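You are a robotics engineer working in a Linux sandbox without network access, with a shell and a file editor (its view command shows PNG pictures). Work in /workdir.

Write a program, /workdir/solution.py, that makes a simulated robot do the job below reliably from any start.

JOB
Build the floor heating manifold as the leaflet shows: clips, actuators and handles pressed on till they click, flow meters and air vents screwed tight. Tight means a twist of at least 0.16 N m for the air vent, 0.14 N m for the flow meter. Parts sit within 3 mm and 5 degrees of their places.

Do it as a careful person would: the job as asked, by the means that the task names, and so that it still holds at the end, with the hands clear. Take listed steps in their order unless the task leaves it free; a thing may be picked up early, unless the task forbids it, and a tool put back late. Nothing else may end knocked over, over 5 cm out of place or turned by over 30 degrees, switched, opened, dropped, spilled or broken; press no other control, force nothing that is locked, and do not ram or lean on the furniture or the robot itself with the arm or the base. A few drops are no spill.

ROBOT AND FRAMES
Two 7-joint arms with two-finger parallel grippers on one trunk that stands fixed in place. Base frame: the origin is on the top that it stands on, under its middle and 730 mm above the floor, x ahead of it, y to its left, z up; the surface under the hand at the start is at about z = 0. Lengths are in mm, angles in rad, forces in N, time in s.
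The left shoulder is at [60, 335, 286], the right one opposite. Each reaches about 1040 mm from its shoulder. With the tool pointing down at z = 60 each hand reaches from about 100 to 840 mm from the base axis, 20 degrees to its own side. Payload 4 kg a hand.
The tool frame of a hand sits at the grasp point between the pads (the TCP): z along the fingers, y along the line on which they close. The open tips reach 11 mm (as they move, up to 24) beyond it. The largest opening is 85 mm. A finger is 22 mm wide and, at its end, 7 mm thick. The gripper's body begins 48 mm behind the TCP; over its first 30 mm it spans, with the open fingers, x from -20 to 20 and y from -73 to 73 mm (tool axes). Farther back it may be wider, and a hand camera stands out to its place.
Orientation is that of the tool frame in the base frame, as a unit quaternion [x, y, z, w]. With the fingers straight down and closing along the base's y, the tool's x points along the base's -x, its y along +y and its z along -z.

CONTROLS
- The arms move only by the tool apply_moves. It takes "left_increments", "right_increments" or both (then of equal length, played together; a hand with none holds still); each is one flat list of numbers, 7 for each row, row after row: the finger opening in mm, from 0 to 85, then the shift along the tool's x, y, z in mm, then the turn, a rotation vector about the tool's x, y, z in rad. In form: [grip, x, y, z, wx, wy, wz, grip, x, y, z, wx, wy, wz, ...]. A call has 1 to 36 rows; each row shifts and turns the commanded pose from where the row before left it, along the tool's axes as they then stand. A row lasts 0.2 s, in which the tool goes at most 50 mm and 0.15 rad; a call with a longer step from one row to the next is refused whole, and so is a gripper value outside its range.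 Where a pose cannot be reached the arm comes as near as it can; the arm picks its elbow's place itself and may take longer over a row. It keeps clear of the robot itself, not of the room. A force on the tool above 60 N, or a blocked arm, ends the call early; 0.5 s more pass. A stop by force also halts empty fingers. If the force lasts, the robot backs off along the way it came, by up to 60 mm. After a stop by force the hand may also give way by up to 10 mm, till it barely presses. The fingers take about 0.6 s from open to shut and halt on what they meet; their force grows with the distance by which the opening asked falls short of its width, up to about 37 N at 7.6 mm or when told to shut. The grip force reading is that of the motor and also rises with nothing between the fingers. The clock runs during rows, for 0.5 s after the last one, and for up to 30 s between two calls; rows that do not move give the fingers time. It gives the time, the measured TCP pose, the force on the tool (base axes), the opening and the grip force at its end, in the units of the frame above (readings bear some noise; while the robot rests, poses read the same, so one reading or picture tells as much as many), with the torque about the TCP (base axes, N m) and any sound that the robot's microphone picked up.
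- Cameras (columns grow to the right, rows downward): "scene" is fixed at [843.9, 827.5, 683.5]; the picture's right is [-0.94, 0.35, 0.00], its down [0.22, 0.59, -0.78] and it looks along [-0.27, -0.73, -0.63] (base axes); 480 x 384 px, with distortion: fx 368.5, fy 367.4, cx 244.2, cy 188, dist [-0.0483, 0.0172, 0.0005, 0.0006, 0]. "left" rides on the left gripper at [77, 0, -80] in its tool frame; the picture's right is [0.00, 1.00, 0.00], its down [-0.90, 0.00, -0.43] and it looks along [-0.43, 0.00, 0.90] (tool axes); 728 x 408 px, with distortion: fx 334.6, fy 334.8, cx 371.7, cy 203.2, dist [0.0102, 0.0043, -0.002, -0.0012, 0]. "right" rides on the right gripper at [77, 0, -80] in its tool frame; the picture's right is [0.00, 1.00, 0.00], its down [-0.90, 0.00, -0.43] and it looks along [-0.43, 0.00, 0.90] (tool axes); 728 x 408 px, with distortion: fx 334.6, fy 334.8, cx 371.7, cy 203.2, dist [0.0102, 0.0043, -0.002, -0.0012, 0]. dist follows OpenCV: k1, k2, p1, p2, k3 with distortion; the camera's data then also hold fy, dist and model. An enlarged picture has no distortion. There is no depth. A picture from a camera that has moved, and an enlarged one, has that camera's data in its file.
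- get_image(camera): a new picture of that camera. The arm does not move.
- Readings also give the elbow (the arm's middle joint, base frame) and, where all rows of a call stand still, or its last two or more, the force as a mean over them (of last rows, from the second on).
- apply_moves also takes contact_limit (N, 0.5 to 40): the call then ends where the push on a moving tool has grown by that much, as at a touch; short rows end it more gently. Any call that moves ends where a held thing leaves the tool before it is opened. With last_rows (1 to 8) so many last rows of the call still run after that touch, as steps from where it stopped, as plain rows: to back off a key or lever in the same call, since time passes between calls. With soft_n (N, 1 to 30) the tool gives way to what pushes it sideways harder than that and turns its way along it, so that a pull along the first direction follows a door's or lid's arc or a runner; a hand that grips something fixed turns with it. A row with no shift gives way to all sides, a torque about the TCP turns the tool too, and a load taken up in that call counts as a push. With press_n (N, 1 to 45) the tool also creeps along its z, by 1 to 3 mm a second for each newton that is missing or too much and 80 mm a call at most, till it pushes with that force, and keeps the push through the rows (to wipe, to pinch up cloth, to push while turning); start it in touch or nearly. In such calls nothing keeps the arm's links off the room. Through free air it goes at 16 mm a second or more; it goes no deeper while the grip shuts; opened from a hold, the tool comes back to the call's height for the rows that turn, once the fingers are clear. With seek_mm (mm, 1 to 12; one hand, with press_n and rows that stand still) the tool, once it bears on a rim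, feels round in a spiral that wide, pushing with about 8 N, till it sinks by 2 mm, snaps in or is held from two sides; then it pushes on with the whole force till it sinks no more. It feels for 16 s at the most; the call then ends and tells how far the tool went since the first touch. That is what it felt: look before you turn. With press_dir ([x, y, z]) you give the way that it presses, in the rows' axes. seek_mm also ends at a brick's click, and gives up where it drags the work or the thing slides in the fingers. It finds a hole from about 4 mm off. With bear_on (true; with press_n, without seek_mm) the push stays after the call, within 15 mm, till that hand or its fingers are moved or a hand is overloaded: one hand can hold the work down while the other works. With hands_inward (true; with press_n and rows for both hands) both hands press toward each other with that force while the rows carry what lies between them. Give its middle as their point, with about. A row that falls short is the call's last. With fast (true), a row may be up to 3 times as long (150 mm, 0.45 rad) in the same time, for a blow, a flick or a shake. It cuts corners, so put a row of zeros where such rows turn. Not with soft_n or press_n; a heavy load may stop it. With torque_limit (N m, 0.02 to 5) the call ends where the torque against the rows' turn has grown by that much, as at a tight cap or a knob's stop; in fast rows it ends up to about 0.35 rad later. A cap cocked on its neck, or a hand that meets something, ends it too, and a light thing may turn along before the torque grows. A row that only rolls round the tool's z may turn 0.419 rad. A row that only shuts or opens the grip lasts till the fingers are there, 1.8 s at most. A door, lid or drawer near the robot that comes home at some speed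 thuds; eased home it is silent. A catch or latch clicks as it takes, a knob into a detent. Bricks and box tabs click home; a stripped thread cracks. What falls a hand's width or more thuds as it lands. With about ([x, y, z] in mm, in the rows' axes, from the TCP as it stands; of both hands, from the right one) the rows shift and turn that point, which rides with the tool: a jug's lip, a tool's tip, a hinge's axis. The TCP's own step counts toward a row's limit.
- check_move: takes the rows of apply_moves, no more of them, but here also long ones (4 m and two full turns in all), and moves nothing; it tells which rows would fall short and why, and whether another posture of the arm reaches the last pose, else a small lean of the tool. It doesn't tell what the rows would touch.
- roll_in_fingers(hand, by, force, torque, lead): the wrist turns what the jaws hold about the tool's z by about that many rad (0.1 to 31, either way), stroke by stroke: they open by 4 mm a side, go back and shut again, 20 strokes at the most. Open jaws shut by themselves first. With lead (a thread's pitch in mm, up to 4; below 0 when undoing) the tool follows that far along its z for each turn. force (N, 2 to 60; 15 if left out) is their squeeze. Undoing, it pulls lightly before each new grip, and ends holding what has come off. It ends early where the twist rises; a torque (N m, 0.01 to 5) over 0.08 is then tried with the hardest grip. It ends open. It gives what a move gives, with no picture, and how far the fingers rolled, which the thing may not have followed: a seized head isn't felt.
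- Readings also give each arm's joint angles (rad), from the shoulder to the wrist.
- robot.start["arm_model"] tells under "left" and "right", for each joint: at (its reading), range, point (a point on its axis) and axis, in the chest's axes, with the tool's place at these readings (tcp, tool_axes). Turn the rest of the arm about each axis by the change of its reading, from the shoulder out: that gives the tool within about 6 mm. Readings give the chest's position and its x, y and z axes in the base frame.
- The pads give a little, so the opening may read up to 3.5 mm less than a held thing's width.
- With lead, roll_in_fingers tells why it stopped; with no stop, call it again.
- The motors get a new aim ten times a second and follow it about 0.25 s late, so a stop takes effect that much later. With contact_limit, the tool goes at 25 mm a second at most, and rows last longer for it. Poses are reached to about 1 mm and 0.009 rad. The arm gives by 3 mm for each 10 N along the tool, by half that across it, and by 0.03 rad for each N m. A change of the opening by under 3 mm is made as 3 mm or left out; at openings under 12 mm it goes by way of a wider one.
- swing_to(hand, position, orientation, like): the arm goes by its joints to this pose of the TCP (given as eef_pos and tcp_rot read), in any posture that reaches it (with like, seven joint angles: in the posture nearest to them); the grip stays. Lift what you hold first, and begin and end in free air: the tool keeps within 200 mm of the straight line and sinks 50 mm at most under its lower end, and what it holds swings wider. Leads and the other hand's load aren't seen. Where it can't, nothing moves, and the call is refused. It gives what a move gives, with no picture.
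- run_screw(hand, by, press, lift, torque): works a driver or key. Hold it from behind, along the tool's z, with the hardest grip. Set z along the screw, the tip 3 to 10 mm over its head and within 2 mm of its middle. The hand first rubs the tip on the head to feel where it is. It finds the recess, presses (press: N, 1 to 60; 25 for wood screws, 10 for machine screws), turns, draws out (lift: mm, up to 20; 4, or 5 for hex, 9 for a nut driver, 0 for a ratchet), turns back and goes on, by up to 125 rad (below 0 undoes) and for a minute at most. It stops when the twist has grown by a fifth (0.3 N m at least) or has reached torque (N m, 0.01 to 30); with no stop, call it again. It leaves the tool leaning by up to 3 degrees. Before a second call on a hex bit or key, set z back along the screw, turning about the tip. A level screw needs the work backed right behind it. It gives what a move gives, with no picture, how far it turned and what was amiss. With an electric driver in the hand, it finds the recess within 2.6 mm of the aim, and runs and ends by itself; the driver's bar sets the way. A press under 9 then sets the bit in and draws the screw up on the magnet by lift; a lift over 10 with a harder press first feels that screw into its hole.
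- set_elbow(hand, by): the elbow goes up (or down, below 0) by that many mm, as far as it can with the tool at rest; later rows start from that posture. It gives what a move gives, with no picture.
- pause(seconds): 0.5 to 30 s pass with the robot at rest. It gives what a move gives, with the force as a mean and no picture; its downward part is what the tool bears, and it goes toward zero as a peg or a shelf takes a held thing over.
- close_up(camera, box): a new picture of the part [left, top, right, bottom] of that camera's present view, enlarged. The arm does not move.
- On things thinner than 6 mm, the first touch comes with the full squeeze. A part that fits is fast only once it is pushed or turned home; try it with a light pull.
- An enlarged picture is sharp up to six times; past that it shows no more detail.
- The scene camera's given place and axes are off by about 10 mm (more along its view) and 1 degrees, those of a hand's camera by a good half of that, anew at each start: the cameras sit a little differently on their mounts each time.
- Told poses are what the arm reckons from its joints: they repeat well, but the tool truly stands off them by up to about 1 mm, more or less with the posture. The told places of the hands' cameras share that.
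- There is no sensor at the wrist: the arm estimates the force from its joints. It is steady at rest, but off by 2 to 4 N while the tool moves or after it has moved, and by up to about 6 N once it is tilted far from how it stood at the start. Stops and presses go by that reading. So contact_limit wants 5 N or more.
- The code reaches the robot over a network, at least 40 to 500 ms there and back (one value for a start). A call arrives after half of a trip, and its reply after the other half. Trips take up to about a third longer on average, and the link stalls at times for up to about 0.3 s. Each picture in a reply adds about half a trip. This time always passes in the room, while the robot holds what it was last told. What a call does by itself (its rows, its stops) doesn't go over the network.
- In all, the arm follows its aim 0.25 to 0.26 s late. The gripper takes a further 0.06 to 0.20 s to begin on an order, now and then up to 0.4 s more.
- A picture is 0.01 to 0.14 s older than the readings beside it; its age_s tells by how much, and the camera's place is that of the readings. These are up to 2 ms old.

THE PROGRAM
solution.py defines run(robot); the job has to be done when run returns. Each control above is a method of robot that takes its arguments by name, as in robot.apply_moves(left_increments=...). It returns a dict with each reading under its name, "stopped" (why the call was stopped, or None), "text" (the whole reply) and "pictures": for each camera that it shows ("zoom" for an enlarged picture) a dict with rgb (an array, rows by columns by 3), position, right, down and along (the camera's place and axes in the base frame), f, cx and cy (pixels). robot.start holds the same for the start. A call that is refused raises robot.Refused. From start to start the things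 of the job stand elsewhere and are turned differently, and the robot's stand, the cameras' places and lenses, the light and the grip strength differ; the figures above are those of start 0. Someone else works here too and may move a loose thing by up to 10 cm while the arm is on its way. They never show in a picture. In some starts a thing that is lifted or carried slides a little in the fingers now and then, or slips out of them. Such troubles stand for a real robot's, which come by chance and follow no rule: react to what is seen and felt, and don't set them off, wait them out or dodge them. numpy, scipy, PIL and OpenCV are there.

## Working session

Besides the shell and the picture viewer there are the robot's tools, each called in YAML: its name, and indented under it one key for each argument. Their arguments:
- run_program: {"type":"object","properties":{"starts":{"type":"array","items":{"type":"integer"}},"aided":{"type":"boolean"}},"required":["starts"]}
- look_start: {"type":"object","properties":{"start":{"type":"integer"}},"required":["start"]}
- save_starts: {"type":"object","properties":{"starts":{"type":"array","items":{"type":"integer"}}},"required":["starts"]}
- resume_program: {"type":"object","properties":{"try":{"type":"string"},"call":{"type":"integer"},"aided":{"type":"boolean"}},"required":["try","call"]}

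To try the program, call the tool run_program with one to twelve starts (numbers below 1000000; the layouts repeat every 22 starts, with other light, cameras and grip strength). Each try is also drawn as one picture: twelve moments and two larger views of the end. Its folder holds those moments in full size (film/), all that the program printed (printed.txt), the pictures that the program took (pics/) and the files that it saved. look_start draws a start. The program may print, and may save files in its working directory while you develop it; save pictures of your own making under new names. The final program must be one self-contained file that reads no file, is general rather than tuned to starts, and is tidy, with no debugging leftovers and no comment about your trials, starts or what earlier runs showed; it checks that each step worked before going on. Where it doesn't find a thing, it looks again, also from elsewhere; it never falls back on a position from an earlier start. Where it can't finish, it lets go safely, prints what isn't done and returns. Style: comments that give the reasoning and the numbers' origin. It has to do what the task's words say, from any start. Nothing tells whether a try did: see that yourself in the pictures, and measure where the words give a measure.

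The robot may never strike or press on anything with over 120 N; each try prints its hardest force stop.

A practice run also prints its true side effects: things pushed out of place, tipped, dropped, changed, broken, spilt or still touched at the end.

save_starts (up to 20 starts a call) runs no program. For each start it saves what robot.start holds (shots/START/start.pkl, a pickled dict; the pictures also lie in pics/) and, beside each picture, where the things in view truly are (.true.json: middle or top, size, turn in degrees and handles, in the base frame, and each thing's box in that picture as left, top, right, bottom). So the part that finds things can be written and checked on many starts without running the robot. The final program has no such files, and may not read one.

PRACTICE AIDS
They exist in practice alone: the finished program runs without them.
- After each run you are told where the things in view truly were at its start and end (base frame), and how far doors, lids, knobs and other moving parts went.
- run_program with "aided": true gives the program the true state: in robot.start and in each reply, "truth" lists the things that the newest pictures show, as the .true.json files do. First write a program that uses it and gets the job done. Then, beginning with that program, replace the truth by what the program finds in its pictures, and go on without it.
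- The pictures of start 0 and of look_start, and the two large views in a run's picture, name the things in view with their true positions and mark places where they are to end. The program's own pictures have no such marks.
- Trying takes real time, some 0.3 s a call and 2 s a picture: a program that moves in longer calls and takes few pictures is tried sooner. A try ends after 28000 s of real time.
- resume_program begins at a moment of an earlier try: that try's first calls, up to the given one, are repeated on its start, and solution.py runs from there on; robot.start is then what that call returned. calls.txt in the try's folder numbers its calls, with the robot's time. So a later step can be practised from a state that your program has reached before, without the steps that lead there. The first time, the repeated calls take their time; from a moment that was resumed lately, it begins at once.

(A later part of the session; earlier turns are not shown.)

```bash
cd /workdir && cat dev/35_find.py dev/40_room.py
```

```text
# ---------------------------------------------------------------------------------------------
# The bench: what stands where.
# ---------------------------------------------------------------------------------------------

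class Bench:
    """The kit's frame, and what is known to stand and lie on the table."""

    TABLE = (-760, 480), (-276, 262)  # the part of the table top that is searched

    def __init__(self, plate):
        self.frame = shift(*plate.T[:2, 3]) @ turn(Z, yaw_of(plate.T))
        self.plate, self.woodwork = plate, Thing(WOODWORK, self.frame)
        self.furniture = [plate, self.woodwork, Thing(TRUNK, np.eye(4))]
        self.bars, self.fitted, self.loose = {}, [], []
        self.reserved = (-280, 220), (-280, 130)  # nothing is put down there: the manifold's place and the bars' way to it

    @property
    def fixed(self):
        return self.furniture + list(self.bars.values()) + self.fitted

    def besides(self, *things):
        return [t for t in self.fixed + self.loose if t not in things]

    def local(self, points):
        return apply(inv(self.frame), points)

    def within(self, points, area, margin=0.0):
        local = self.local(points)
        return np.all([(local[..., i] > lo + margin) & (local[..., i] < hi - margin) for i, (lo, hi) in enumerate(area)], axis=0)

    def ground(self, points, margin=0.0):
        return MAT_TOP * self.within(points, MAT, margin)


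def is_same(kind, A, B, mm, rad):
    """Whether two poses of a part differ by less than that, its symmetry aside."""
    return (np.linalg.norm(apply(A, kind.shape.middle) - apply(B, kind.shape.middle)) < mm
            and A[:3, 2] @ B[:3, 2] > np.cos(rad) and (kind.fold == ROUND or abs(A[:3, 0] @ B[:3, 0]) > np.cos(rad)))


def overlap(a, b):
    """The share of a's surface that lies well inside b."""
    if np.linalg.norm(a.middle - b.middle) > a.kind.shape.radius + b.kind.shape.radius:
        return 0.0
    return np.mean(b.kind.shape.gap(apply(inv(b.T) @ a.T, a.kind.shape.skin[::7])) < 0.5)


def guesses(kind, seed, views, bench, rng, count=3):
    """A few unlike poses near a point in which the part's outline matches the views."""
    shape = kind.shape
    corners = shape.corners[::1 + len(shape.corners) // 60] - shape.middle

    def heights(turns, middles):
        points = corners @ turns.transpose(0, 2, 1) + middles[:, None]
        return (points[..., 2] - bench.ground(points, 2)).min(1)

    def cost(turns, middles, size):
        poses = np.tile(np.eye(4), (len(turns), 1, 1))
        poses[:, :3, :3], poses[:, :3, 3] = turns, middles - turns @ shape.middle
        colour, edge = mismatch(kind, poses, views, 5 + 7 * size)
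        height = heights(turns, middles)
        return poses, colour + (1 - size / 2) * edge + 0.03 * np.maximum(-2 - height, 0) + 0.004 * np.maximum(height - 3, 0)

    # Most parts lie on a side, so most trial poses do; the others lean any way.  The best of them
    # each breed ever closer variants and keep their own best, which keeps them unlike.
    sides = Rotation.from_rotvec(np.outer(rng.uniform(0, 7, 1600), Z)) * Rotation.create_group('O')[rng.integers(24, size=1600)]
    turns = np.concatenate([sides.as_matrix(), Rotation.random(800, random_state=rng).as_matrix()])
    middles = seed + rng.normal(0, 10, (len(turns), 3))
    middles[:, 2] -= heights(turns, middles)
    poses, costs = cost(turns, middles, 1.2)
    for size, lines in ((1, 60), (0.8, 50), (0.6, 40), (0.5, 30), (0.4, 24), (0.3, 20), (0.2, 16)):
        if costs.min() > 0.95 and size < 0.5:
            return []
        best = np.argsort(costs)[:lines]
        steps = rng.normal(0, size, (lines, 16, 6)) * [4, 4, 1.5, 0.15, 0.15, 0.25] * rng.uniform(0.3, 1.5, (lines, 16, 1))
        steps[:, 0] = 0
        turns = Rotation.from_rotvec(steps[..., 3:].reshape(-1, 3)).as_matrix() @ np.repeat(turns[best], 16, axis=0)
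        middles = (middles[best, None] + steps[..., :3]).reshape(-1, 3)
        poses, costs = cost(turns, middles, size)
        best = 16 * np.arange(lines) + costs.reshape(lines, 16).argmin(1)
        turns, middles, poses, costs = turns[best], middles[best], poses[best], costs[best]
    chosen = []
    for i in np.argsort(costs):
        if costs[i] < costs.min() + 0.2 and not any(is_same(kind, poses[i], T, 6, 0.35) for T in chosen):
            chosen.append(poses[i])
    return [Thing(kind, T) for T in chosen[:count]]


def refine(thing, views, others=(), **options):
    """Fits a thing's outline, and notes how well edges and colours then agree with it."""
    others = [o for o in others if np.linalg.norm(o.middle - thing.middle) < o.kind.shape.radius + 70]
    share = fit(thing, views, others=others, **options)
    colour, edge = mismatch(thing.kind, thing.T[None], views, 6)[:, 0]
    thing.quality = (share + 1 - edge) / 2 - colour / 2
    return thing.quality


GOOD, FAIR, SURE = 0.35, 0.45, 0.55  # a part in plain view gets about 0.7, and what only looks like one under 0.45


def seeds(colour, views, bench, centre, radius):
    """Points near a centre where the views agree on a small patch of a colour, the clearest first."""
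    steps, k = np.arange(-radius, radius + 1, 4.0), COLOURS.index(colour)
    grid = np.stack([*np.meshgrid(steps, steps), np.zeros((len(steps),) * 2)], axis=2) + [centre[0], centre[1], 0]
    grid[..., 2] = bench.ground(grid) + (25 if colour == 'white' else 12)
    votes, count = np.zeros((2, len(steps), len(steps)), np.float32)
    for view in views:
        pixels = view.project(grid)
        shown = sample((view.misses[k] >= 0).astype(np.uint8), pixels)
        votes += shown * (sample(view.colours[k], pixels) / 255)
        count += shown
    votes = (votes / np.maximum(count, min(2, len(views)))) ** 2
    votes = cv2.GaussianBlur(votes, (0, 0), 1.5) - cv2.GaussianBlur(votes, (0, 0), 9)
    votes *= bench.within(grid, bench.TABLE, 3) & (np.linalg.norm(grid[..., :2] - centre[:2], axis=2) < radius)
    peaks = (votes == cv2.dilate(votes, np.ones((7, 7)))) & (votes > (0.3 if colour == 'white' else 0.1))
    return grid[peaks][np.argsort(-votes[peaks])]


def find_parts(views, bench, centre, radius, known, kinds=LOOSE, rivals=()):
    """The loose parts within a radius, other than the known things; of rivals for a place, the best."""
    rng, trials, sure = np.random.default_rng(0), list(rivals), list(known)
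    for colour in ('red', 'brass', 'blue', 'white', 'dark'):
        for seed in seeds(colour, views, bench, centre, radius):
            near = sorted((v for v in views if v.sees(seed[None])[0]), key=lambda v: np.linalg.norm(v.pose[:3, 3] - seed) / v.f)[:4]
            for kind in kinds:
                if colour in (kind.colour, kind.shape.colours[1]) and all(t.kind.shape.gap(apply(inv(t.T), [seed]))[0] > 4 for t in sure):
                    things = guesses(kind, seed, near, bench, rng)
                    things.sort(key=lambda t: -refine(t, near, sure))
                    trials += things
                    sure += [t for t in things[:1] if t.quality > SURE]
    found = []
    for thing in sorted(trials, key=lambda t: -t.quality):
        if thing.quality > GOOD and all(overlap(thing, t) < 0.08 for t in known + found):
            found.append(thing)
    return found


def find_leaflet(views, bench):
    """The leaflet, by its lower edge and its sides; it stands somewhere behind the plate."""
    top = LEAFLET.shape.corners[2] * [0, 1, 1]
    lines = [(np.linspace((-210, 0, 6), (210, 0, 6), 30), X)] + [(np.linspace((x, 0, 6), top * 0.7 + x * X, 14), unit(top)) for x in (-210, 210)]

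    def score(x):
        poses, total = bench.frame @ level_poses(x * [1, 1, 0], x[:, 2]), 0
        for points, tangent in lines:
            seen, count = 0, 4
            for view in views:
                C = inv(view.pose) @ poses
                strength, shown, _ = edge_strength(view, points @ C[:, :3, :3].transpose(0, 2, 1) + C[:, None, :3, 3], C[:, None, :3, :3] @ tangent)
                seen, count = seen + (strength * shown).sum(1), count + shown.sum(1)
            total = total + seen / count
        return total / 3

    rng = np.random.default_rng(0)
    x = rng.uniform((-200, 115, -0.35), (200, 260, 0.35), (12000, 3))
    for size in (8, 5, 3, 2):
        best = x[np.argsort(-score(x))[:100]]
        x = np.vstack([best, np.repeat(best, 15, axis=0) + rng.normal(0, size, (1500, 3)) * [1.5, 1, 0.005]])
    x = x[score(x).argmax()]
    return Thing(LEAFLET, bench.frame @ shift(x[0], x[1]) @ turn(Z, x[2]))


def find_bar(colour, views, bench, low, high):
    """A bar whose tube lies within bounds on its place and on its roll, pitch and yaw in the kit's frame."""
    kind, rng = BARS[colour], np.random.default_rng(0)

    def poses(x):
        T = level_poses(x[:, :3], x[:, 5])
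        T[:, :3, :3] = Rotation.from_euler('xyz', x[:, 3:]).as_matrix()
        return bench.frame @ T @ inv(TUBE)

    def cost(x, size):
        return mismatch(kind, poses(x), views, 5 + 7 * size).sum(0)

    x = rng.uniform(low, high, (6000, 6))
    costs = cost(x, 1.2)
    for size, lines in ((1, 100), (0.8, 80), (0.6, 60), (0.5, 50), (0.4, 40), (0.3, 30), (0.2, 20), (0.15, 20)):
        steps = rng.normal(0, size, (lines, 24, 6)) * [8, 4, 5, 0.2, 0.025, 0.025] * rng.uniform(0.3, 1.5, (lines, 24, 1))
        steps[:, 0] = 0
        x = np.clip(x[np.argsort(costs)[:lines], None] + steps, low, high)
        costs = cost(x.reshape(-1, 6), size).reshape(lines, 24)
        x, costs = x[np.arange(lines), costs.argmin(1)], costs.min(1)
    bars = [Thing(kind, T) for T in poses(x[np.argsort(costs)[:5]])]
    return max(bars, key=lambda bar: refine(bar, views, doubt=np.where(np.equal(low, high), LEVEL, ANY_POSE)))


def settle(thing, bench):
    """Takes out what a fit leaves loose: a part that nearly rests on level ground does, and a round one has any spin."""
    kind = thing.kind
    ups = np.vstack([Z, -Z, *kind.sides])
    if kind.fold == ROUND:
        thing.T = thing.T @ turn(Z, np.arctan2(thing.T[2, 1], thing.T[2, 0]))
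    up = ups[(ups @ thing.T[2, :3]).argmax()]
    middle = shift(*thing.middle)
    T = middle @ tip_onto(thing.T[:3, :3] @ up, Z) @ inv(middle) @ thing.T
    corners = apply(T, kind.shape.corners)
    gap = corners[:, 2].min() - bench.ground(thing.middle)
    if up @ thing.T[2, :3] > np.cos(0.08) and (abs(gap) < 2 or kind in THERMOMETERS.values()):
        thing.T = raised(T, -gap * (abs(gap) < 2))
# ---------------------------------------------------------------------------------------------
# Room for the hand.  Everything is come at from above, so a map of heights tells what is free.
# ---------------------------------------------------------------------------------------------

HEADROOM = 2.0  # over a thing; heights are known to about 1 mm, and the arm keeps to them as well


def box_points(lo, hi, spacing):
    """Points all over the faces of a box."""
    grid = np.stack(np.meshgrid(*(np.linspace(a, b, int((b - a) / spacing) + 2) for a, b in zip(lo, hi))), axis=-1).reshape(-1, 3)
    return grid[((grid == lo) | (grid == hi)).any(1)]


@functools.lru_cache(None)
def hand_points(opening):
    """Points all over the gripper; they are sparse on its body, which is taken 4 mm larger for that."""
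    fingers = [box_points(lo, hi, 4 if hi[0] - lo[0] < 23 and hi[1] - lo[1] < 14 else 8) for lo, hi in finger_boxes(opening)]
    return np.vstack(fingers + [box_points(lo - 4, hi + 4, 15) for lo, hi in HAND_BOXES]).astype(np.float32)


class Relief:
    """The height of the table and of some things on it, for each square mm of the kit's frame."""

    CORNER, SIZE = np.array([-900, -480]), np.array([1700, 1000])
    MARGINS = (0, 2, 4, 6, 9, 12)

    def __init__(self, bench, things):
        self.to_map = shift(*-self.CORNER) @ inv(bench.frame)
        heights = np.zeros(self.SIZE, np.float32)
        (x0, y0), (x1, y1) = np.transpose(MAT) - self.CORNER
        heights[x0:x1, y0:y1] = MAT_TOP
        heights[:, bench.TABLE[1][1] - self.CORNER[1]:] = 130  # the back of the table isn't surveyed, and clothes lie there
        for thing in things:
            T, shape = self.to_map @ thing.T, thing.kind.shape
            for (_, corners), faces in zip(shape.solids, np.split(shape.faces @ inv(T), shape.first_face[1:])):
                ends = apply(T, corners)[:, :2]
                (x0, y0), (x1, y1) = np.clip([ends.min(0), ends.max(0) + 2], 0, self.SIZE).astype(int)
                room = -(np.stack(np.mgrid[x0:x1, y0:y1], axis=2) @ faces[:, :2].T + faces[:, 3])
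                up = faces[:, 2] > 0.05
                top = ((room[..., up] + 0.5) / faces[up, 2]).min(2)
                within = (room - faces[:, 2] * top[..., None] > -0.6).all(2)
                heights[x0:x1, y0:y1] = np.maximum(heights[x0:x1, y0:y1], (top - 0.5) * within)
        self.maps = []  # the heights with everything widened by each of MARGINS
        for more in np.diff(self.MARGINS, prepend=0):
            heights = cv2.dilate(heights, cv2.getStructuringElement(cv2.MORPH_ELLIPSE, (2 * more + 1,) * 2))
            self.maps.append(heights.astype(np.float16))

    def cells(self, in_map):
        x, y = ((in_map[..., i] + 0.5).clip(0, self.SIZE[i] - 1).astype(np.int32) for i in (0, 1))
        return x * int(self.SIZE[1]) + y

    def room(self, poses, points):
        """For points carried to each of the poses, the widest margin that they keep sideways; -1: none."""
        poses, found = (self.to_map @ np.reshape(poses, (-1, 4, 4))).astype(np.float32), []
        for T in np.array_split(poses, len(poses) // 100 + 1):
            q = points @ T[:, :3, :3].transpose(0, 2, 1) + T[:, None, :3, 3]
            cells, z, free = self.cells(q), q[..., 2] - HEADROOM, np.arange(len(T))
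            found.append(np.full(len(T), -1))
            for margin, heights in zip(self.MARGINS, self.maps):
                free = free[(heights.ravel()[cells[free]] <= z[free]).all(1)]
                found[-1][free] = margin
        return np.concatenate(found)

    def rise(self, T, points):
        """How far points carried at a pose must go up to be level with the tops of all that is near."""
        q = apply(self.to_map @ T, points)
        return (self.maps[-1].ravel()[self.cells(q)] - q[:, 2]).max()

    def elbow_room(self, points):
        """For points on the table, the distance to the nearest thing that stands on it or on the mat."""
        return distance_to(self.maps[0] > MAT_TOP + 1).ravel()[self.cells(apply(self.to_map, points))]


class Unseen:
    """Stands in for the relief till the table has been seen: the leaflet, its tallest thing, may be anywhere."""

    @staticmethod
    def rise(T, points):
        return LEAFLET.shape.corners[:, 2].max() - apply(T, points)[:, 2].min()
```

```bash
cd /workdir && cat dev/45_arm.py
```

```text
# ---------------------------------------------------------------------------------------------
# An arm.  Its shoulder and wrist are ball joints, so its postures can be worked out directly; the
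# lengths and the joints' ranges are those of the robot's arm model.
# ---------------------------------------------------------------------------------------------

UPPER_ARM, FOREARM, HAND = 420.8, 314.4, 309.5
JOINT_RANGE = np.array([(-3.054, 3.054), (-2.199, 2.199), (-3.054, 3.054), (0.035, 2.531), (-3.054, 3.054), (-2.042, 2.042), (-3.054, 3.054)])
SWIVELS = np.radians(np.arange(-45, 61, 15))  # of the elbow, from straight up toward its own side
DOWN = turn(Y, np.pi)  # fingers down, the camera on the robot's side
UNREACHABLE = 100.0


class Stuck(Exception):
    """A move can't be made, or didn't do what it was meant to."""


class Hopeless(Exception):
    """There is no point in another attempt."""


def zyz(M):
    return np.stack([np.arctan2(M[..., 1, 2], M[..., 0, 2]), np.arccos(M[..., 2, 2].clip(-1, 1)), np.arctan2(M[..., 2, 1], -M[..., 2, 0])], axis=-1)


class Arm:
    def __init__(self, robot, side):
        self.robot, self.side = robot, side
        self.sign = 1 if side == 'left' else -1
        self.shoulder = np.array([60, 335 * self.sign, 286.0])
        self.senses = np.array([-self.sign, 1, self.sign, 1, self.sign, 1, self.sign])
        self.camera, self.grip = Camera(), 85
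        self.load = self.grasp = None  # what the fingers hold, posed in the tool's frame, and how they took it
        self.lost = None  # what last left the fingers, posed where the hand then stopped
        self.whole = None  # the last picture that wasn't enlarged
        self.to_leaflet = None  # from the base frame to that of the sheet, once it has been found
        self.clicked = self.popped = False  # whether a catch was heard to take, or to let go, since these were cleared
        self.note(robot.start)
        self.aim = self.tool  # where the tool is taken to come to rest; the next rows build on it

    def note(self, reply):
        position, quaternion, self.joints, self.force, self.torque, self.opening = (
            np.array(reply[f'{self.side}_{name}'], float)
            for name in ('eef_pos', 'tcp_rot', 'joint angles', 'contact_force', 'ft_torque', 'opening'))
        self.tool = pose(position, Rotation.from_quat(quaternion).as_matrix())
        self.rested = False
        self.clicked |= any(sound in str(reply.get('heard')) for sound in ('snap', 'click'))
        self.popped |= 'pop' in str(reply.get('heard'))
        return reply

    def check_hold(self, reply):
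        """Raises if the load is gone, or the fingers have closed further than it lets them; the pads give by up to 3.5 mm."""
        load = self.load
        if load and (self.opening < 1.5 or 'left the tool' in str(reply['stopped'])):
            self.load, self.lost = None, Thing(load.kind, self.tool @ load.T)
            raise Stuck(f'the {load.kind.name} slipped out of the fingers')
        if load and self.opening < self.grasp.width - 3.5:
            self.grasp = dataclasses.replace(self.grasp, width=float(self.opening))
            raise Stuck(f'the {load.kind.name} has shifted in the fingers')

    @property
    def points(self):
        """The gripper with its load."""
        if self.load is None:
            return hand_points(self.grip)
        return np.vstack([hand_points(int(self.opening)), apply(self.load.T, self.load.kind.shape.skin)]).astype(np.float32)

    def postures(self, T):
        """The joint angles for each swivel and either flip of the wrist, and how awkward each is."""
        line = T[:3, 3] - HAND * T[:3, 2] - self.shoulder
        span = np.linalg.norm(line)
        bend = np.arccos(np.clip((span ** 2 - UPPER_ARM ** 2 - FOREARM ** 2) / (2 * UPPER_ARM * FOREARM), -1, 0.9999))
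        lift = np.arctan2(FOREARM * np.sin(bend), UPPER_ARM + FOREARM * np.cos(bend))
        line = line / span
        up = unit(Z - line[2] * line)
        across = np.outer(np.cos(SWIVELS), up) + np.outer(np.sin(SWIVELS), self.sign * np.cross(up, line))
        hinge = np.cross(across, line)
        upper, fore = (np.stack([np.sin(a) * line - np.cos(a) * across, hinge, np.cos(a) * line + np.sin(a) * across], axis=2)
                       for a in (lift, lift - bend))
        arm = np.column_stack([zyz(upper), np.full(len(SWIVELS), bend)])
        wrist = zyz(fore.transpose(0, 2, 1) @ T[:3, :3] * [-1, -1, 1])
        joints = np.vstack([np.hstack([arm, w]) for w in (wrist, wrap(wrist * [1, -1, 1] + [np.pi, 0, np.pi]))]) * self.senses
        spare = np.minimum(joints - JOINT_RANGE[:, 0], JOINT_RANGE[:, 1] - joints).min(1)
        awkward = 5 * np.maximum(0.4 - spare, 0) + 0.4 * np.abs(np.tile(SWIVELS, 2) - 0.15)
        awkward += 0.8 * (joints[:, 5] < 0) + 5 * np.maximum(0.35 - np.abs(joints[:, 5]), 0)  # a flipped or a straight wrist
        if self.to_leaflet is not None:  # the links are 90 mm thick, and the arm picks its elbow's swivel itself
            elbows = self.shoulder + UPPER_ARM * upper[np.abs(SWIVELS - 0.15) < 0.45, :, 2]
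            links = apply(self.to_leaflet, np.linspace(self.shoulder + [[0 * line], [span * line]], elbows, 12))
            awkward += np.interp(np.linalg.norm(links - links.clip(*SHEET), axis=3).min(), (57, 58, 85), (UNREACHABLE, 3, 0))
        return joints, awkward + UNREACHABLE * (spare < 0.1)

    def posture(self, *poses):
        """The easiest posture at the first of some poses from which rows reach the others, and its cost."""
        joints, awkward = map(np.array, zip(*map(self.postures, poses)))
        costs = awkward.max(0) + UNREACHABLE * (np.abs(joints - joints[0]).max((0, 2)) > 1.5)
        return joints[0, costs.argmin()], costs.min()

    def cost(self, *poses):
        return self.posture(*poses)[1]

    def tool_at(self, joints):
        q = joints * self.senses
        T = shift(*self.shoulder) @ pose(R=Rotation.from_euler('ZYZ', q[:3]).as_matrix()) @ shift(z=UPPER_ARM) @ turn(Y, q[3])
        return T @ shift(z=FOREARM) @ pose(R=Rotation.from_euler('ZYZ', q[4:] + [0, 0, np.pi]).as_matrix()) @ shift(z=HAND)

    def is_at(self, T, mm):
        way = inv(self.tool) @ T
        return np.linalg.norm(way[:3, 3]) < mm and np.linalg.norm(rotvec(way)) < mm / 100

    def fly(self, relief, T, *later, by_way_of=()):
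        """Goes to a pose, in a posture that also suits the later ones; over things, if they are in the way."""
        goal, cost = self.posture(T, *later)
        if cost >= UNREACHABLE:
            raise Stuck('a pose is out of reach')
        if (depth := relief.rise(self.aim, self.points)) > -3:
            self.slide(raised(self.aim, depth + 14), 12)
        # Rows are quicker than a swing, but they can't flip the wrist, and they leave the elbow to the arm.
        if goal[5] * self.joints[5] > 0:
            self.follow(self.load and self.low_way(relief, T, goal, by_way_of) or self.high_way(relief, T, goal))
            if self.is_at(T, 8) and (cost < 1.2 or self.load or np.abs(self.joints - goal).max() < 0.2):
                return
        for clearance in (60, 200):  # a swing is refused close to things
            start, end = (self.lifted(W, q, max(relief.rise(W, self.points) + clearance, 0))
                          for W, q in ((self.aim, self.joints), (T, goal)))
            self.follow(self.high_way(relief, self.tool_at(start), start))
            if self.swing(self.route(relief, self.tool_at(end), end)[0]):
                break
        self.follow(self.high_way(relief, T, goal))
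        if not self.is_at(T, 8):
            self.aim = self.tool
            raise Stuck('a flight fell short')

    def route(self, relief, T, goal):
        """Postures that lead to a goal, directly or up, over and down; and the tool's poses on each leg."""
        points, ends = self.points, ((self.aim, self.joints), (T, goal))
        for more in (-np.inf, 8, 40, 90, 160, 250):
            level = max(self.aim[2, 3], T[2, 3]) + more
            route = [self.joints, *(self.lifted(W, q, level - W[2, 3]) for W, q in ends if level > W[2, 3] + 10), goal]
            legs = [[self.tool_at(q) for q in np.linspace(a, b, int(np.abs(a - b).max() / 0.02) + 2)] for a, b in zip(route, route[1:])]
            rises = [relief.rise(W, points) for leg in legs for W in leg[::2]] + [relief.rise(T, points)]
            if max(rises) < max(-12, rises[0] + 3, rises[-1] + 3):
                return route, legs
        raise Stuck('there is no free way')

    def bent(self, legs, T):
        """Legs of poses that were worked out from joint angles, bent so that they begin at the aim and end at T."""
        first, last = inv(legs[0][0]) @ self.aim, inv(legs[-1][-1]) @ T
        bends = iter(np.linspace(*([*D[:3, 3], *rotvec(D)] for D in (first, last)), sum(map(len, legs))))
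        return [[W @ nudge(next(bends)) for W in leg] for leg in legs]

    def high_way(self, relief, T, goal):
        return self.bent(self.route(relief, T, goal)[1], T) if not self.is_at(T, 2) else []

    def low_way(self, relief, T, goal, by_way_of):
        """Legs that take the load past some points and just clear of what lies below, where it can't fall far.

        The hand turns as it would if the joints went straight to the goal.  None if the arm can't follow.
        """
        middle, points = self.load.middle, self.points
        track = polyline([apply(self.aim, middle), *by_way_of, apply(T, middle)], np.abs(goal - self.joints).max() / 0.025)
        poses = self.bent([[self.tool_at(q) for q in np.linspace(self.joints, goal, len(track))]], T)[0]
        poses = [shift(*point - apply(W, middle)) @ W for point, W in zip(track, poses)]
        heights, steps = np.array([W[2, 3] + relief.rise(W, points) + 14 for W in poses]), np.arange(len(poses))
        heights[[0, -1]] = np.maximum(heights[[0, -1]], (self.aim[2, 3], T[2, 3]))
        heights = (heights - 4 * np.abs(steps - steps[:, None])).max(1)  # gentle slopes, which the lagging arm keeps to
        poses, joints = [raised(W, z - W[2, 3]) for W, z in zip(poses, heights)], self.joints
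        for W in poses[::3]:
            options, awkward = self.postures(W)
            best = (np.abs(options - joints).sum(1) + awkward).argmin()
            if awkward[best] > max(self.cost(self.aim), self.cost(T)) + 2 or np.abs(options[best] - joints).max() > 0.7:
                return None
            joints = options[best]
        up, down = ([raised(A, z) for z in np.linspace(0, B[2, 3] - A[2, 3], 30)] for A, B in ((self.aim, poses[0]), (poses[-1], T)))
        return [up, poses, down]

    def follow(self, legs):
        """Goes by rows along legs of poses that lie close together."""
        mm, rad = (22, 0.11) if self.load else (48, 0.145)  # a load goes gently, so that it isn't flung if it slips
        poses = [self.aim]
        for leg in legs:
            for W, after in zip(leg, leg[1:]):
                step = inv(poses[-1]) @ after
                if np.linalg.norm(step[:3, 3]) > mm or np.linalg.norm(rotvec(step)) > rad:
                    poses.append(W)
            if not np.allclose(leg[-1], leg[0], atol=0.01):
                poses += [leg[-1]] * 2  # the still row keeps the lagging arm from cutting the corner
        if len(poses) > 1:
            self.trace(poses[1:] + poses[-1:])
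            self.rested = True

    def trace(self, poses, **options):
        """Goes through some poses, a row to each."""
        for i in range(0, len(poses), 36):
            steps = [inv(A) @ B for A, B in zip([self.aim] + poses[i:], poses[i:i + 36])]
            self.aim = poses[i + len(steps) - 1]
            stopped = self.play([[*step[:3, 3], *rotvec(step)] for step in steps], **options)['stopped']
            if stopped:
                raise Stuck(f'a move was stopped: {stopped}')

    def lifted(self, T, joints, height):
        """A posture like the given one with the tool that much higher, drawn in where the arm is too short."""
        inward = unit((self.shoulder - T[:3, 3]) * [1, 1, 0])
        options = [self.postures(shift(*(d * inward + height * Z)) @ T) for d in (0, 40, 80, 130, -40, -80)]
        q, awkward = map(np.concatenate, zip(*options))
        return q[(awkward + np.abs(q - joints).sum(1) + np.repeat(np.arange(len(options)), len(q) // len(options))).argmin()]

    def swing(self, route):
        """Goes through some postures by the joints; tells whether the robot agreed to."""
        for a, b in zip(route, route[1:]):
            # Short pieces keep the tool near their straight line, as swing_to asks.
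            for q in np.linspace(a, b, int(np.abs(a - b)[:6].max() / 0.8) + 2)[1:]:
                T = self.tool_at(q)
                try:
                    reply = self.note(self.robot.swing_to(hand=self.side, position=T[:3, 3].tolist(), like=q.tolist(),
                                                          orientation=Rotation.from_matrix(T[:3, :3]).as_quat().tolist()))
                except self.robot.Refused:
                    return False
                self.aim = self.tool
                self.check_hold(reply)
        return True

    def play(self, rows, **options):
        flat = [float(x) for row in rows for x in (self.grip, *row)]
        try:
            reply = self.note(self.robot.apply_moves(**{f'{self.side}_increments': flat}, **options))
        except self.robot.Refused as why:
            self.aim = self.tool
            raise Stuck(f'a move was refused: {why}')
        if reply['stopped'] or 'press_n' in options:
            self.aim = self.tool
        self.check_hold(reply)
        return reply

    def slide(self, T, step=20, **options):
        """Goes straight to a pose in rows of step mm; tells whether it got there without a stop."""
        way = inv(self.aim) @ T
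        count = min(36, int(max(np.linalg.norm(way[:3, 3]) / step, np.linalg.norm(rotvec(way)) / 0.05)) + 1)
        twist = rotvec(way) / count
        self.aim = T
        stopped = self.play([(*turn(twist, -i)[:3, :3] @ way[:3, 3] / count, *twist) for i in range(count)], **options)['stopped']
        if not stopped and not self.is_at(T, 8):
            self.aim = self.tool
            raise Stuck('a move fell short')
        return not stopped

    def stay(self, rows, **options):
        return self.play(np.zeros((rows, 6)), **options)

    def roll(self, angle, **options):
        """Turns what the fingers hold, stroke by stroke; gives how far, and whether that ended at the torque asked for."""
        reply = self.note(self.robot.roll_in_fingers(hand=self.side, by=angle, force=20, **options))
        self.aim = self.tool
        return float(reply['fingers rolled']), 'torque' in str(reply['stopped'])

    def fingers(self, opening):
        if opening != self.grip:
            self.grip = opening
            self.stay(1)

    def look(self, point=None, size=None):
        """A picture; with a point, an enlarged one that shows about size mm round it."""
        if not self.rested:  # the arm lags its aim, and a picture lags the readings
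            self.stay(1)
            self.rested = True
        self.aim = self.tool  # long moves leave it a few mm off, as the tool's turn is told to 0.002 rad only
        if point is None:
            self.whole = View(self.robot.get_image(camera=self.side)['pictures'][self.side], self.camera, self.tool[:3, 3], self.opening)
            return self.whole
        limits, q = np.array(self.whole.rgba.shape[1::-1]), apply(inv(self.tool @ self.camera.mount), point)
        half = limits / 2 * np.clip(size * self.whole.f / q[2] / limits[1], 1 / 6, 1)
        middle = np.clip(self.whole.pixels(q), half, limits - half)
        reply = self.robot.close_up(camera=self.side, box=[int(x) for x in (*(middle - half), *(middle + half))])
        return View(reply['pictures']['zoom'], self.camera, self.tool[:3, 3], self.opening, 0.9 * q[2])
```

```bash
cd /workdir && cat dev/50_plan.py
```

```text
# ---------------------------------------------------------------------------------------------
# Planning.  A part is fitted with a grip from straight above.  One that lies is first stood up: it
# is taken with the hand leaning one way, and put down with the hand leaning the other way.
# ---------------------------------------------------------------------------------------------

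@dataclasses.dataclass
class Grasp:
    tool: np.ndarray  # in the part's frame
    width: float
    opening: int
    cost: float = 0.0
    up: np.ndarray = None  # the part's direction that points up once it is put down


def top_grasps(kind):
    height, width, opening = kind.hold
    turns = np.arange(0, 2 * np.pi, np.pi / (12 if kind.fold == ROUND else 1))
    return [Grasp(shift(z=height) @ turn(Z, a) @ DOWN, width, opening) for a in turns]


def bar_grasps(bar):
    """Grasps across a bar's tube, best at its balance, which the valve puts 28 mm off its middle.

    They are best deep, so that a bar that slides down stays between the fingers, and square to the
    tube; but the closing fingers square up a bar that lies rolled by up to 0.6 rad against them.
    """
    roll = np.arctan2(bar.T[2, 1], bar.T[2, 2])
    return sorted((Grasp(TUBE @ shift(x) @ turn(X, off) @ shift(z=height) @ turn(Z, a) @ DOWN, 30, opening,
                         abs(x + 28) / 15 + height / 20 + 5 * abs(off) + 2 * abs(roll + off) + opening / 60)
                   for x in (-28, -46, -10) for off in np.arange(-4, 5) * 0.15 if abs(roll + off) < 0.9
                   for height in (-3, 3, 10, 17, 21) for opening in (52, 66, 82) for a in (0, np.pi)), key=lambda grasp: grasp.cost)


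def lowest(corners, directions):
    return (corners @ np.transpose(directions)).min(0)


def turning_grasps(thing, ups, ground):
    """Grasps that clear the ground both as a part lies now and with one of ups pointing up."""
    kind, now, found = thing.kind, thing.T[2, :3], []
    floors = lowest(kind.shape.corners, ups)
    sideways, deep = np.meshgrid(np.arange(-12, 13, 4), np.arange(-8, 25, 1.0), indexing='ij')
    for line, width, patch in kind.pinches:
        slope, tip, opening = abs(line @ now), tip_of(width), int(width) + 16
        if slope > 0.65:
            continue
        hand = np.vstack([box_corners(boxes).reshape(-1, 3) for boxes in (finger_boxes(width), finger_boxes(opening))]
                         + [box_corners(HAND_BOXES + [[-6] * 3, [6] * 3]).reshape(-1, 3)])
        for y, lean in itertools.product((line, -line), np.radians(np.arange(-65, 66, 5))):
            z = apply(turn(y, lean), unit((line @ now) * line - now))
            R = np.column_stack([np.cross(y, z), y, z])
            tilts, slopes = np.arccos(np.clip(-ups @ z, -1, 1)), np.abs(ups @ y)
            k = (tilts + 2 * slopes).argmin()
            if tilts[k] > 1.2 or slopes[k] > 0.3:
                continue
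            # The pads are 22 wide and 37 long, and a part is safe only 1 mm within their rim.
            places = patch.mean(0) + sideways[..., None] * R[:, 0] + (deep[..., None] - tip) * z
            on_pad = (patch - places[..., None, :]) @ R
            held = (np.abs(on_pad[..., 0]) < 10) & (np.abs(on_pad[..., 2] - tip + 18.5) < 17.5)
            spread = np.hypot(*(np.where(held, on_pad[..., i], -99).max(2) - np.where(held, on_pad[..., i], 99).min(2) for i in (0, 2)))
            spread *= held.any(2)
            centre = (held @ patch) / np.maximum(held.sum(2), 1)[..., None]
            clear = np.minimum(places @ now + lowest(hand, [now @ R]) + thing.T[2, 3] - ground,
                               places @ ups[k] + lowest(hand, [ups[k] @ R]) - floors[k])
            costs = (0.25 * np.maximum(14 - spread, 0) + 0.03 * np.abs(sideways) + 0.4 * np.maximum(3.5 - clear, 0)
                     + 0.03 * np.linalg.norm(centre - kind.shape.middle, axis=2)
                     + 0.1 * np.maximum(np.where(held, on_pad[..., 2], 99).min(2) - tip + 9, 0)
                     + UNREACHABLE * ((spread < 5) | (clear < HEADROOM + 0.1)))
            costs += 8 / width + 3 * (slope + slopes[k]) + 2 * sum(max(a - 0.5, 0) ** 2 for a in (abs(lean), tilts[k]))
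            # Shallower grasps than the best are kept as well, for where something is in the fingers' way.
            found += [Grasp(pose(places[i, j], R), width, opening, costs[i, j], ups[k])
                      for i, best in enumerate(costs.argmin(1)) for j in range(best, -1, -2) if costs[i, j] < UNREACHABLE]
    return sorted(found, key=lambda grasp: grasp.cost)


def only_pads_touch(kind, grasp):
    """Whether the rest of a part keeps clear of the closing fingers and of the palm."""
    boxes = np.vstack([finger_boxes(w) for w in (grasp.width + 2, grasp.opening)] + [HAND_BOXES]) + [[-2, 0, -2], [2, 0, 2]]
    q = apply(inv(grasp.tool), kind.shape.skin)[:, None]
    return not ((q > boxes[:, 0]) & (q < boxes[:, 1])).all(2).any()


def crowding(room):
    """The cost of a margin: parts are placed to about a mm, so 2 mm is the least that will do."""
    return np.interp(room, [0, 2, 4, 6, 9], [UNREACHABLE, 2.5, 0.9, 0.3, 0])


class Planner:
    """Ways to take one thing and to put it down, among the others as they now stand."""

    def __init__(self, bench, arms, thing):
        self.bench, self.arms, self.thing = bench, arms, thing
        self.others = Relief(bench, bench.besides(thing))
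        self.all = Relief(bench, bench.besides(thing) + [thing])

    def free(self, grasps):
        """Yields the grasps with room for the open and the closed fingers, at a narrower opening if need be."""
        for first in range(0, len(grasps), 200):
            found = []
            for width, opening in {(grasp.width, grasp.opening) for grasp in grasps[first:first + 200]}:
                group = [grasp for grasp in grasps[first:first + 200] if (grasp.width, grasp.opening) == (width, opening)]
                poses = np.array([self.thing.T @ grasp.tool for grasp in group])
                shut = self.others.room(poses, hand_points(int(width)))
                for size in (opening, opening - 6):
                    room = np.minimum(shut, self.all.room(poses, hand_points(size)))
                    found += [dataclasses.replace(grasp, opening=size, cost=grasp.cost + cost)
                              for grasp, cost in zip(group, crowding(room)) if cost < UNREACHABLE]
            yield from sorted(found, key=lambda grasp: grasp.cost)

    def picks(self, grasps, also=lambda arm, grasp: 0):
        """(cost, arm, grasp) for the best grasps that an arm can reach, best first."""
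        found, easy = [], {}
        for grasp in grasps:
            way = grasp.tool[:3, :3].tobytes()
            if way not in easy:
                easy[way] = [arm for arm in self.arms if arm.cost(self.thing.T @ grasp.tool) < UNREACHABLE]
        for grasp in self.free([grasp for grasp in grasps if easy[grasp.tool[:3, :3].tobytes()]]):
            if only_pads_touch(self.thing.kind, grasp):
                T = self.thing.T @ grasp.tool
                for arm in easy[grasp.tool[:3, :3].tobytes()]:
                    cost = grasp.cost + arm.cost(raised(T, 60), T) + also(arm, grasp)
                    found += [(cost, arm, grasp)] * bool(cost < UNREACHABLE)
            if len(found) >= 150:
                break
        return sorted(found, key=lambda pick: pick[0])

    def spots(self, arm, toward):
        """(cost, point) for free places on level ground, well within reach and on the way to a point."""
        bench = self.bench
        points = apply(bench.frame, [(x, y, 0) for x in range(-560, 440, 20) for y in range(-220, 200, 20)])
        on_mat, near_mat = (bench.within(points, MAT, margin) for margin in (32, -32))
        points[:, 2] = MAT_TOP * on_mat
        room, reach = self.others.elbow_room(points), np.linalg.norm((points - arm.shoulder)[:, :2], axis=1)
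        way = sum(np.linalg.norm((points - end)[:, :2], axis=1) for end in (self.thing.middle, toward))
        costs = way / 200 + np.maximum(75 - room, 0) / 12 + np.maximum(np.abs(reach - 480) - 100, 0) / 40
        costs += 2.0 * ~on_mat + 0.6 * ~bench.within(points, MAT, 60)  # what slips or topples there may roll off the table
        costs[(near_mat & ~on_mat) | (room < 42) | bench.within(points, bench.reserved)] = UNREACHABLE
        best = []
        for i in np.argsort(costs):
            if costs[i] < UNREACHABLE and len(best) < 14 and all(np.linalg.norm(points[i] - p) > 35 for _, p in best):
                best.append((costs[i], points[i]))
        return best

    def put_downs(self, arm, grasp, spots):
        """The best tool pose to let go at, with the grasp's side up, and its cost."""
        kind = self.thing.kind
        rest = tip_onto(grasp.up, Z) @ shift(*-kind.shape.middle)
        rest = raised(rest, -apply(rest, kind.shape.corners)[:, 2].min())
        yaws = np.radians(np.arange(0, 360, 15))
        poses = np.concatenate([level_poses(point, yaws) @ rest for _, point in spots])
        tools = poses @ grasp.tool
        costs = np.repeat([cost for cost, _ in spots], len(yaws)) + 2 * crowding(self.others.room(tools, hand_points(grasp.opening)) - 3)
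        picked = arm.posture(self.thing.T @ grasp.tool)[0]
        for i in np.flatnonzero(costs < UNREACHABLE):
            joints, cost = arm.posture(tools[i])
            costs[i] += cost + 0.15 * np.abs(joints - picked).sum() + 3 * (joints[5] * picked[5] < 0)  # a flip takes a high swing
        if grasp.up[2] < 0.9:
            costs[costs < UNREACHABLE] += self.standing_up(Thing(kind, rest), poses[costs < UNREACHABLE])
        for i in np.argsort(costs)[:20]:
            if costs[i] < UNREACHABLE and arm.cost(raised(tools[i], 60), tools[i]) < UNREACHABLE:
                return tools[i], costs[i]
        return None, UNREACHABLE

    def standing_up(self, lying, poses):
        """For poses in which a part lies on one and the same side, the cost of taking it again to stand it up."""
        costs, tried = np.full(len(poses), UNREACHABLE), []
        for grasp in turning_grasps(lying, Z[None], 0) if len(poses) else ():
            if len(tried) < 6 and not any(np.allclose(R, grasp.tool[:3, :3]) for R in tried) and only_pads_touch(lying.kind, grasp):
                tried.append(grasp.tool[:3, :3])
                tools = poses @ grasp.tool
                more = grasp.cost + crowding(self.others.room(tools, hand_points(grasp.opening)) - 3)
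                for i in np.flatnonzero(more < costs):
                    costs[i] = min(costs[i], more[i] + min(arm.cost(tools[i]) for arm in self.arms))
        return costs

    def move(self, ups, toward):
        """(cost, arm, grasp, tool pose to let go at) that leaves the thing on a free place with one of ups up."""
        ground = self.bench.ground(apply(self.thing.T, self.thing.kind.shape.corners)).min()
        picks = self.picks(turning_grasps(self.thing, np.reshape(ups, (-1, 3)), ground))
        spots = {arm: self.spots(arm, toward) for arm in self.arms}
        plans, tried = [], []
        for cost, arm, grasp in picks:
            if spots[arm] and len(plans) < 3 and len(tried) < 12 and not any(a is arm and np.allclose(R, grasp.tool[:3, :3]) for a, R in tried):
                tried.append((arm, grasp.tool[:3, :3]))
                T, more = self.put_downs(arm, grasp, spots[arm])
                plans += [(cost + more, arm, grasp, T)] * bool(more < UNREACHABLE)
        return min(plans, key=lambda plan: plan[0], default=None)


def sight(point, distance, yaw, lean=(0, 0, 0)):
    """The tool's pose from which the camera looks straight at a point."""
    return shift(*point) @ turn(lean) @ turn(Z, yaw) @ DOWN @ shift(*-apply(Camera.TOLD, distance * Z))


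def viewpoints(arm, relief, point, distance, yaws):
    """(cost, pose) from which an arm can look at a point; it leans in or out where it has to."""
    outward, found = np.cross(unit((point - arm.shoulder) * [1, 1, 0]), Z), []
    for yaw in yaws:
        for lean in (0, 0.2, -0.2, 0.4, -0.4, 0.6, 0.8):
            for back in (0, 40, 80, 140, 200):
                T = sight(point, distance + back, yaw, lean * outward)
                if relief.rise(T, hand_points(85)) < -25:
                    cost = arm.cost(T) + 2 * abs(lean) + back / 80
                    found += [(cost, T)] * bool(cost < UNREACHABLE)
                    break
    return found
```

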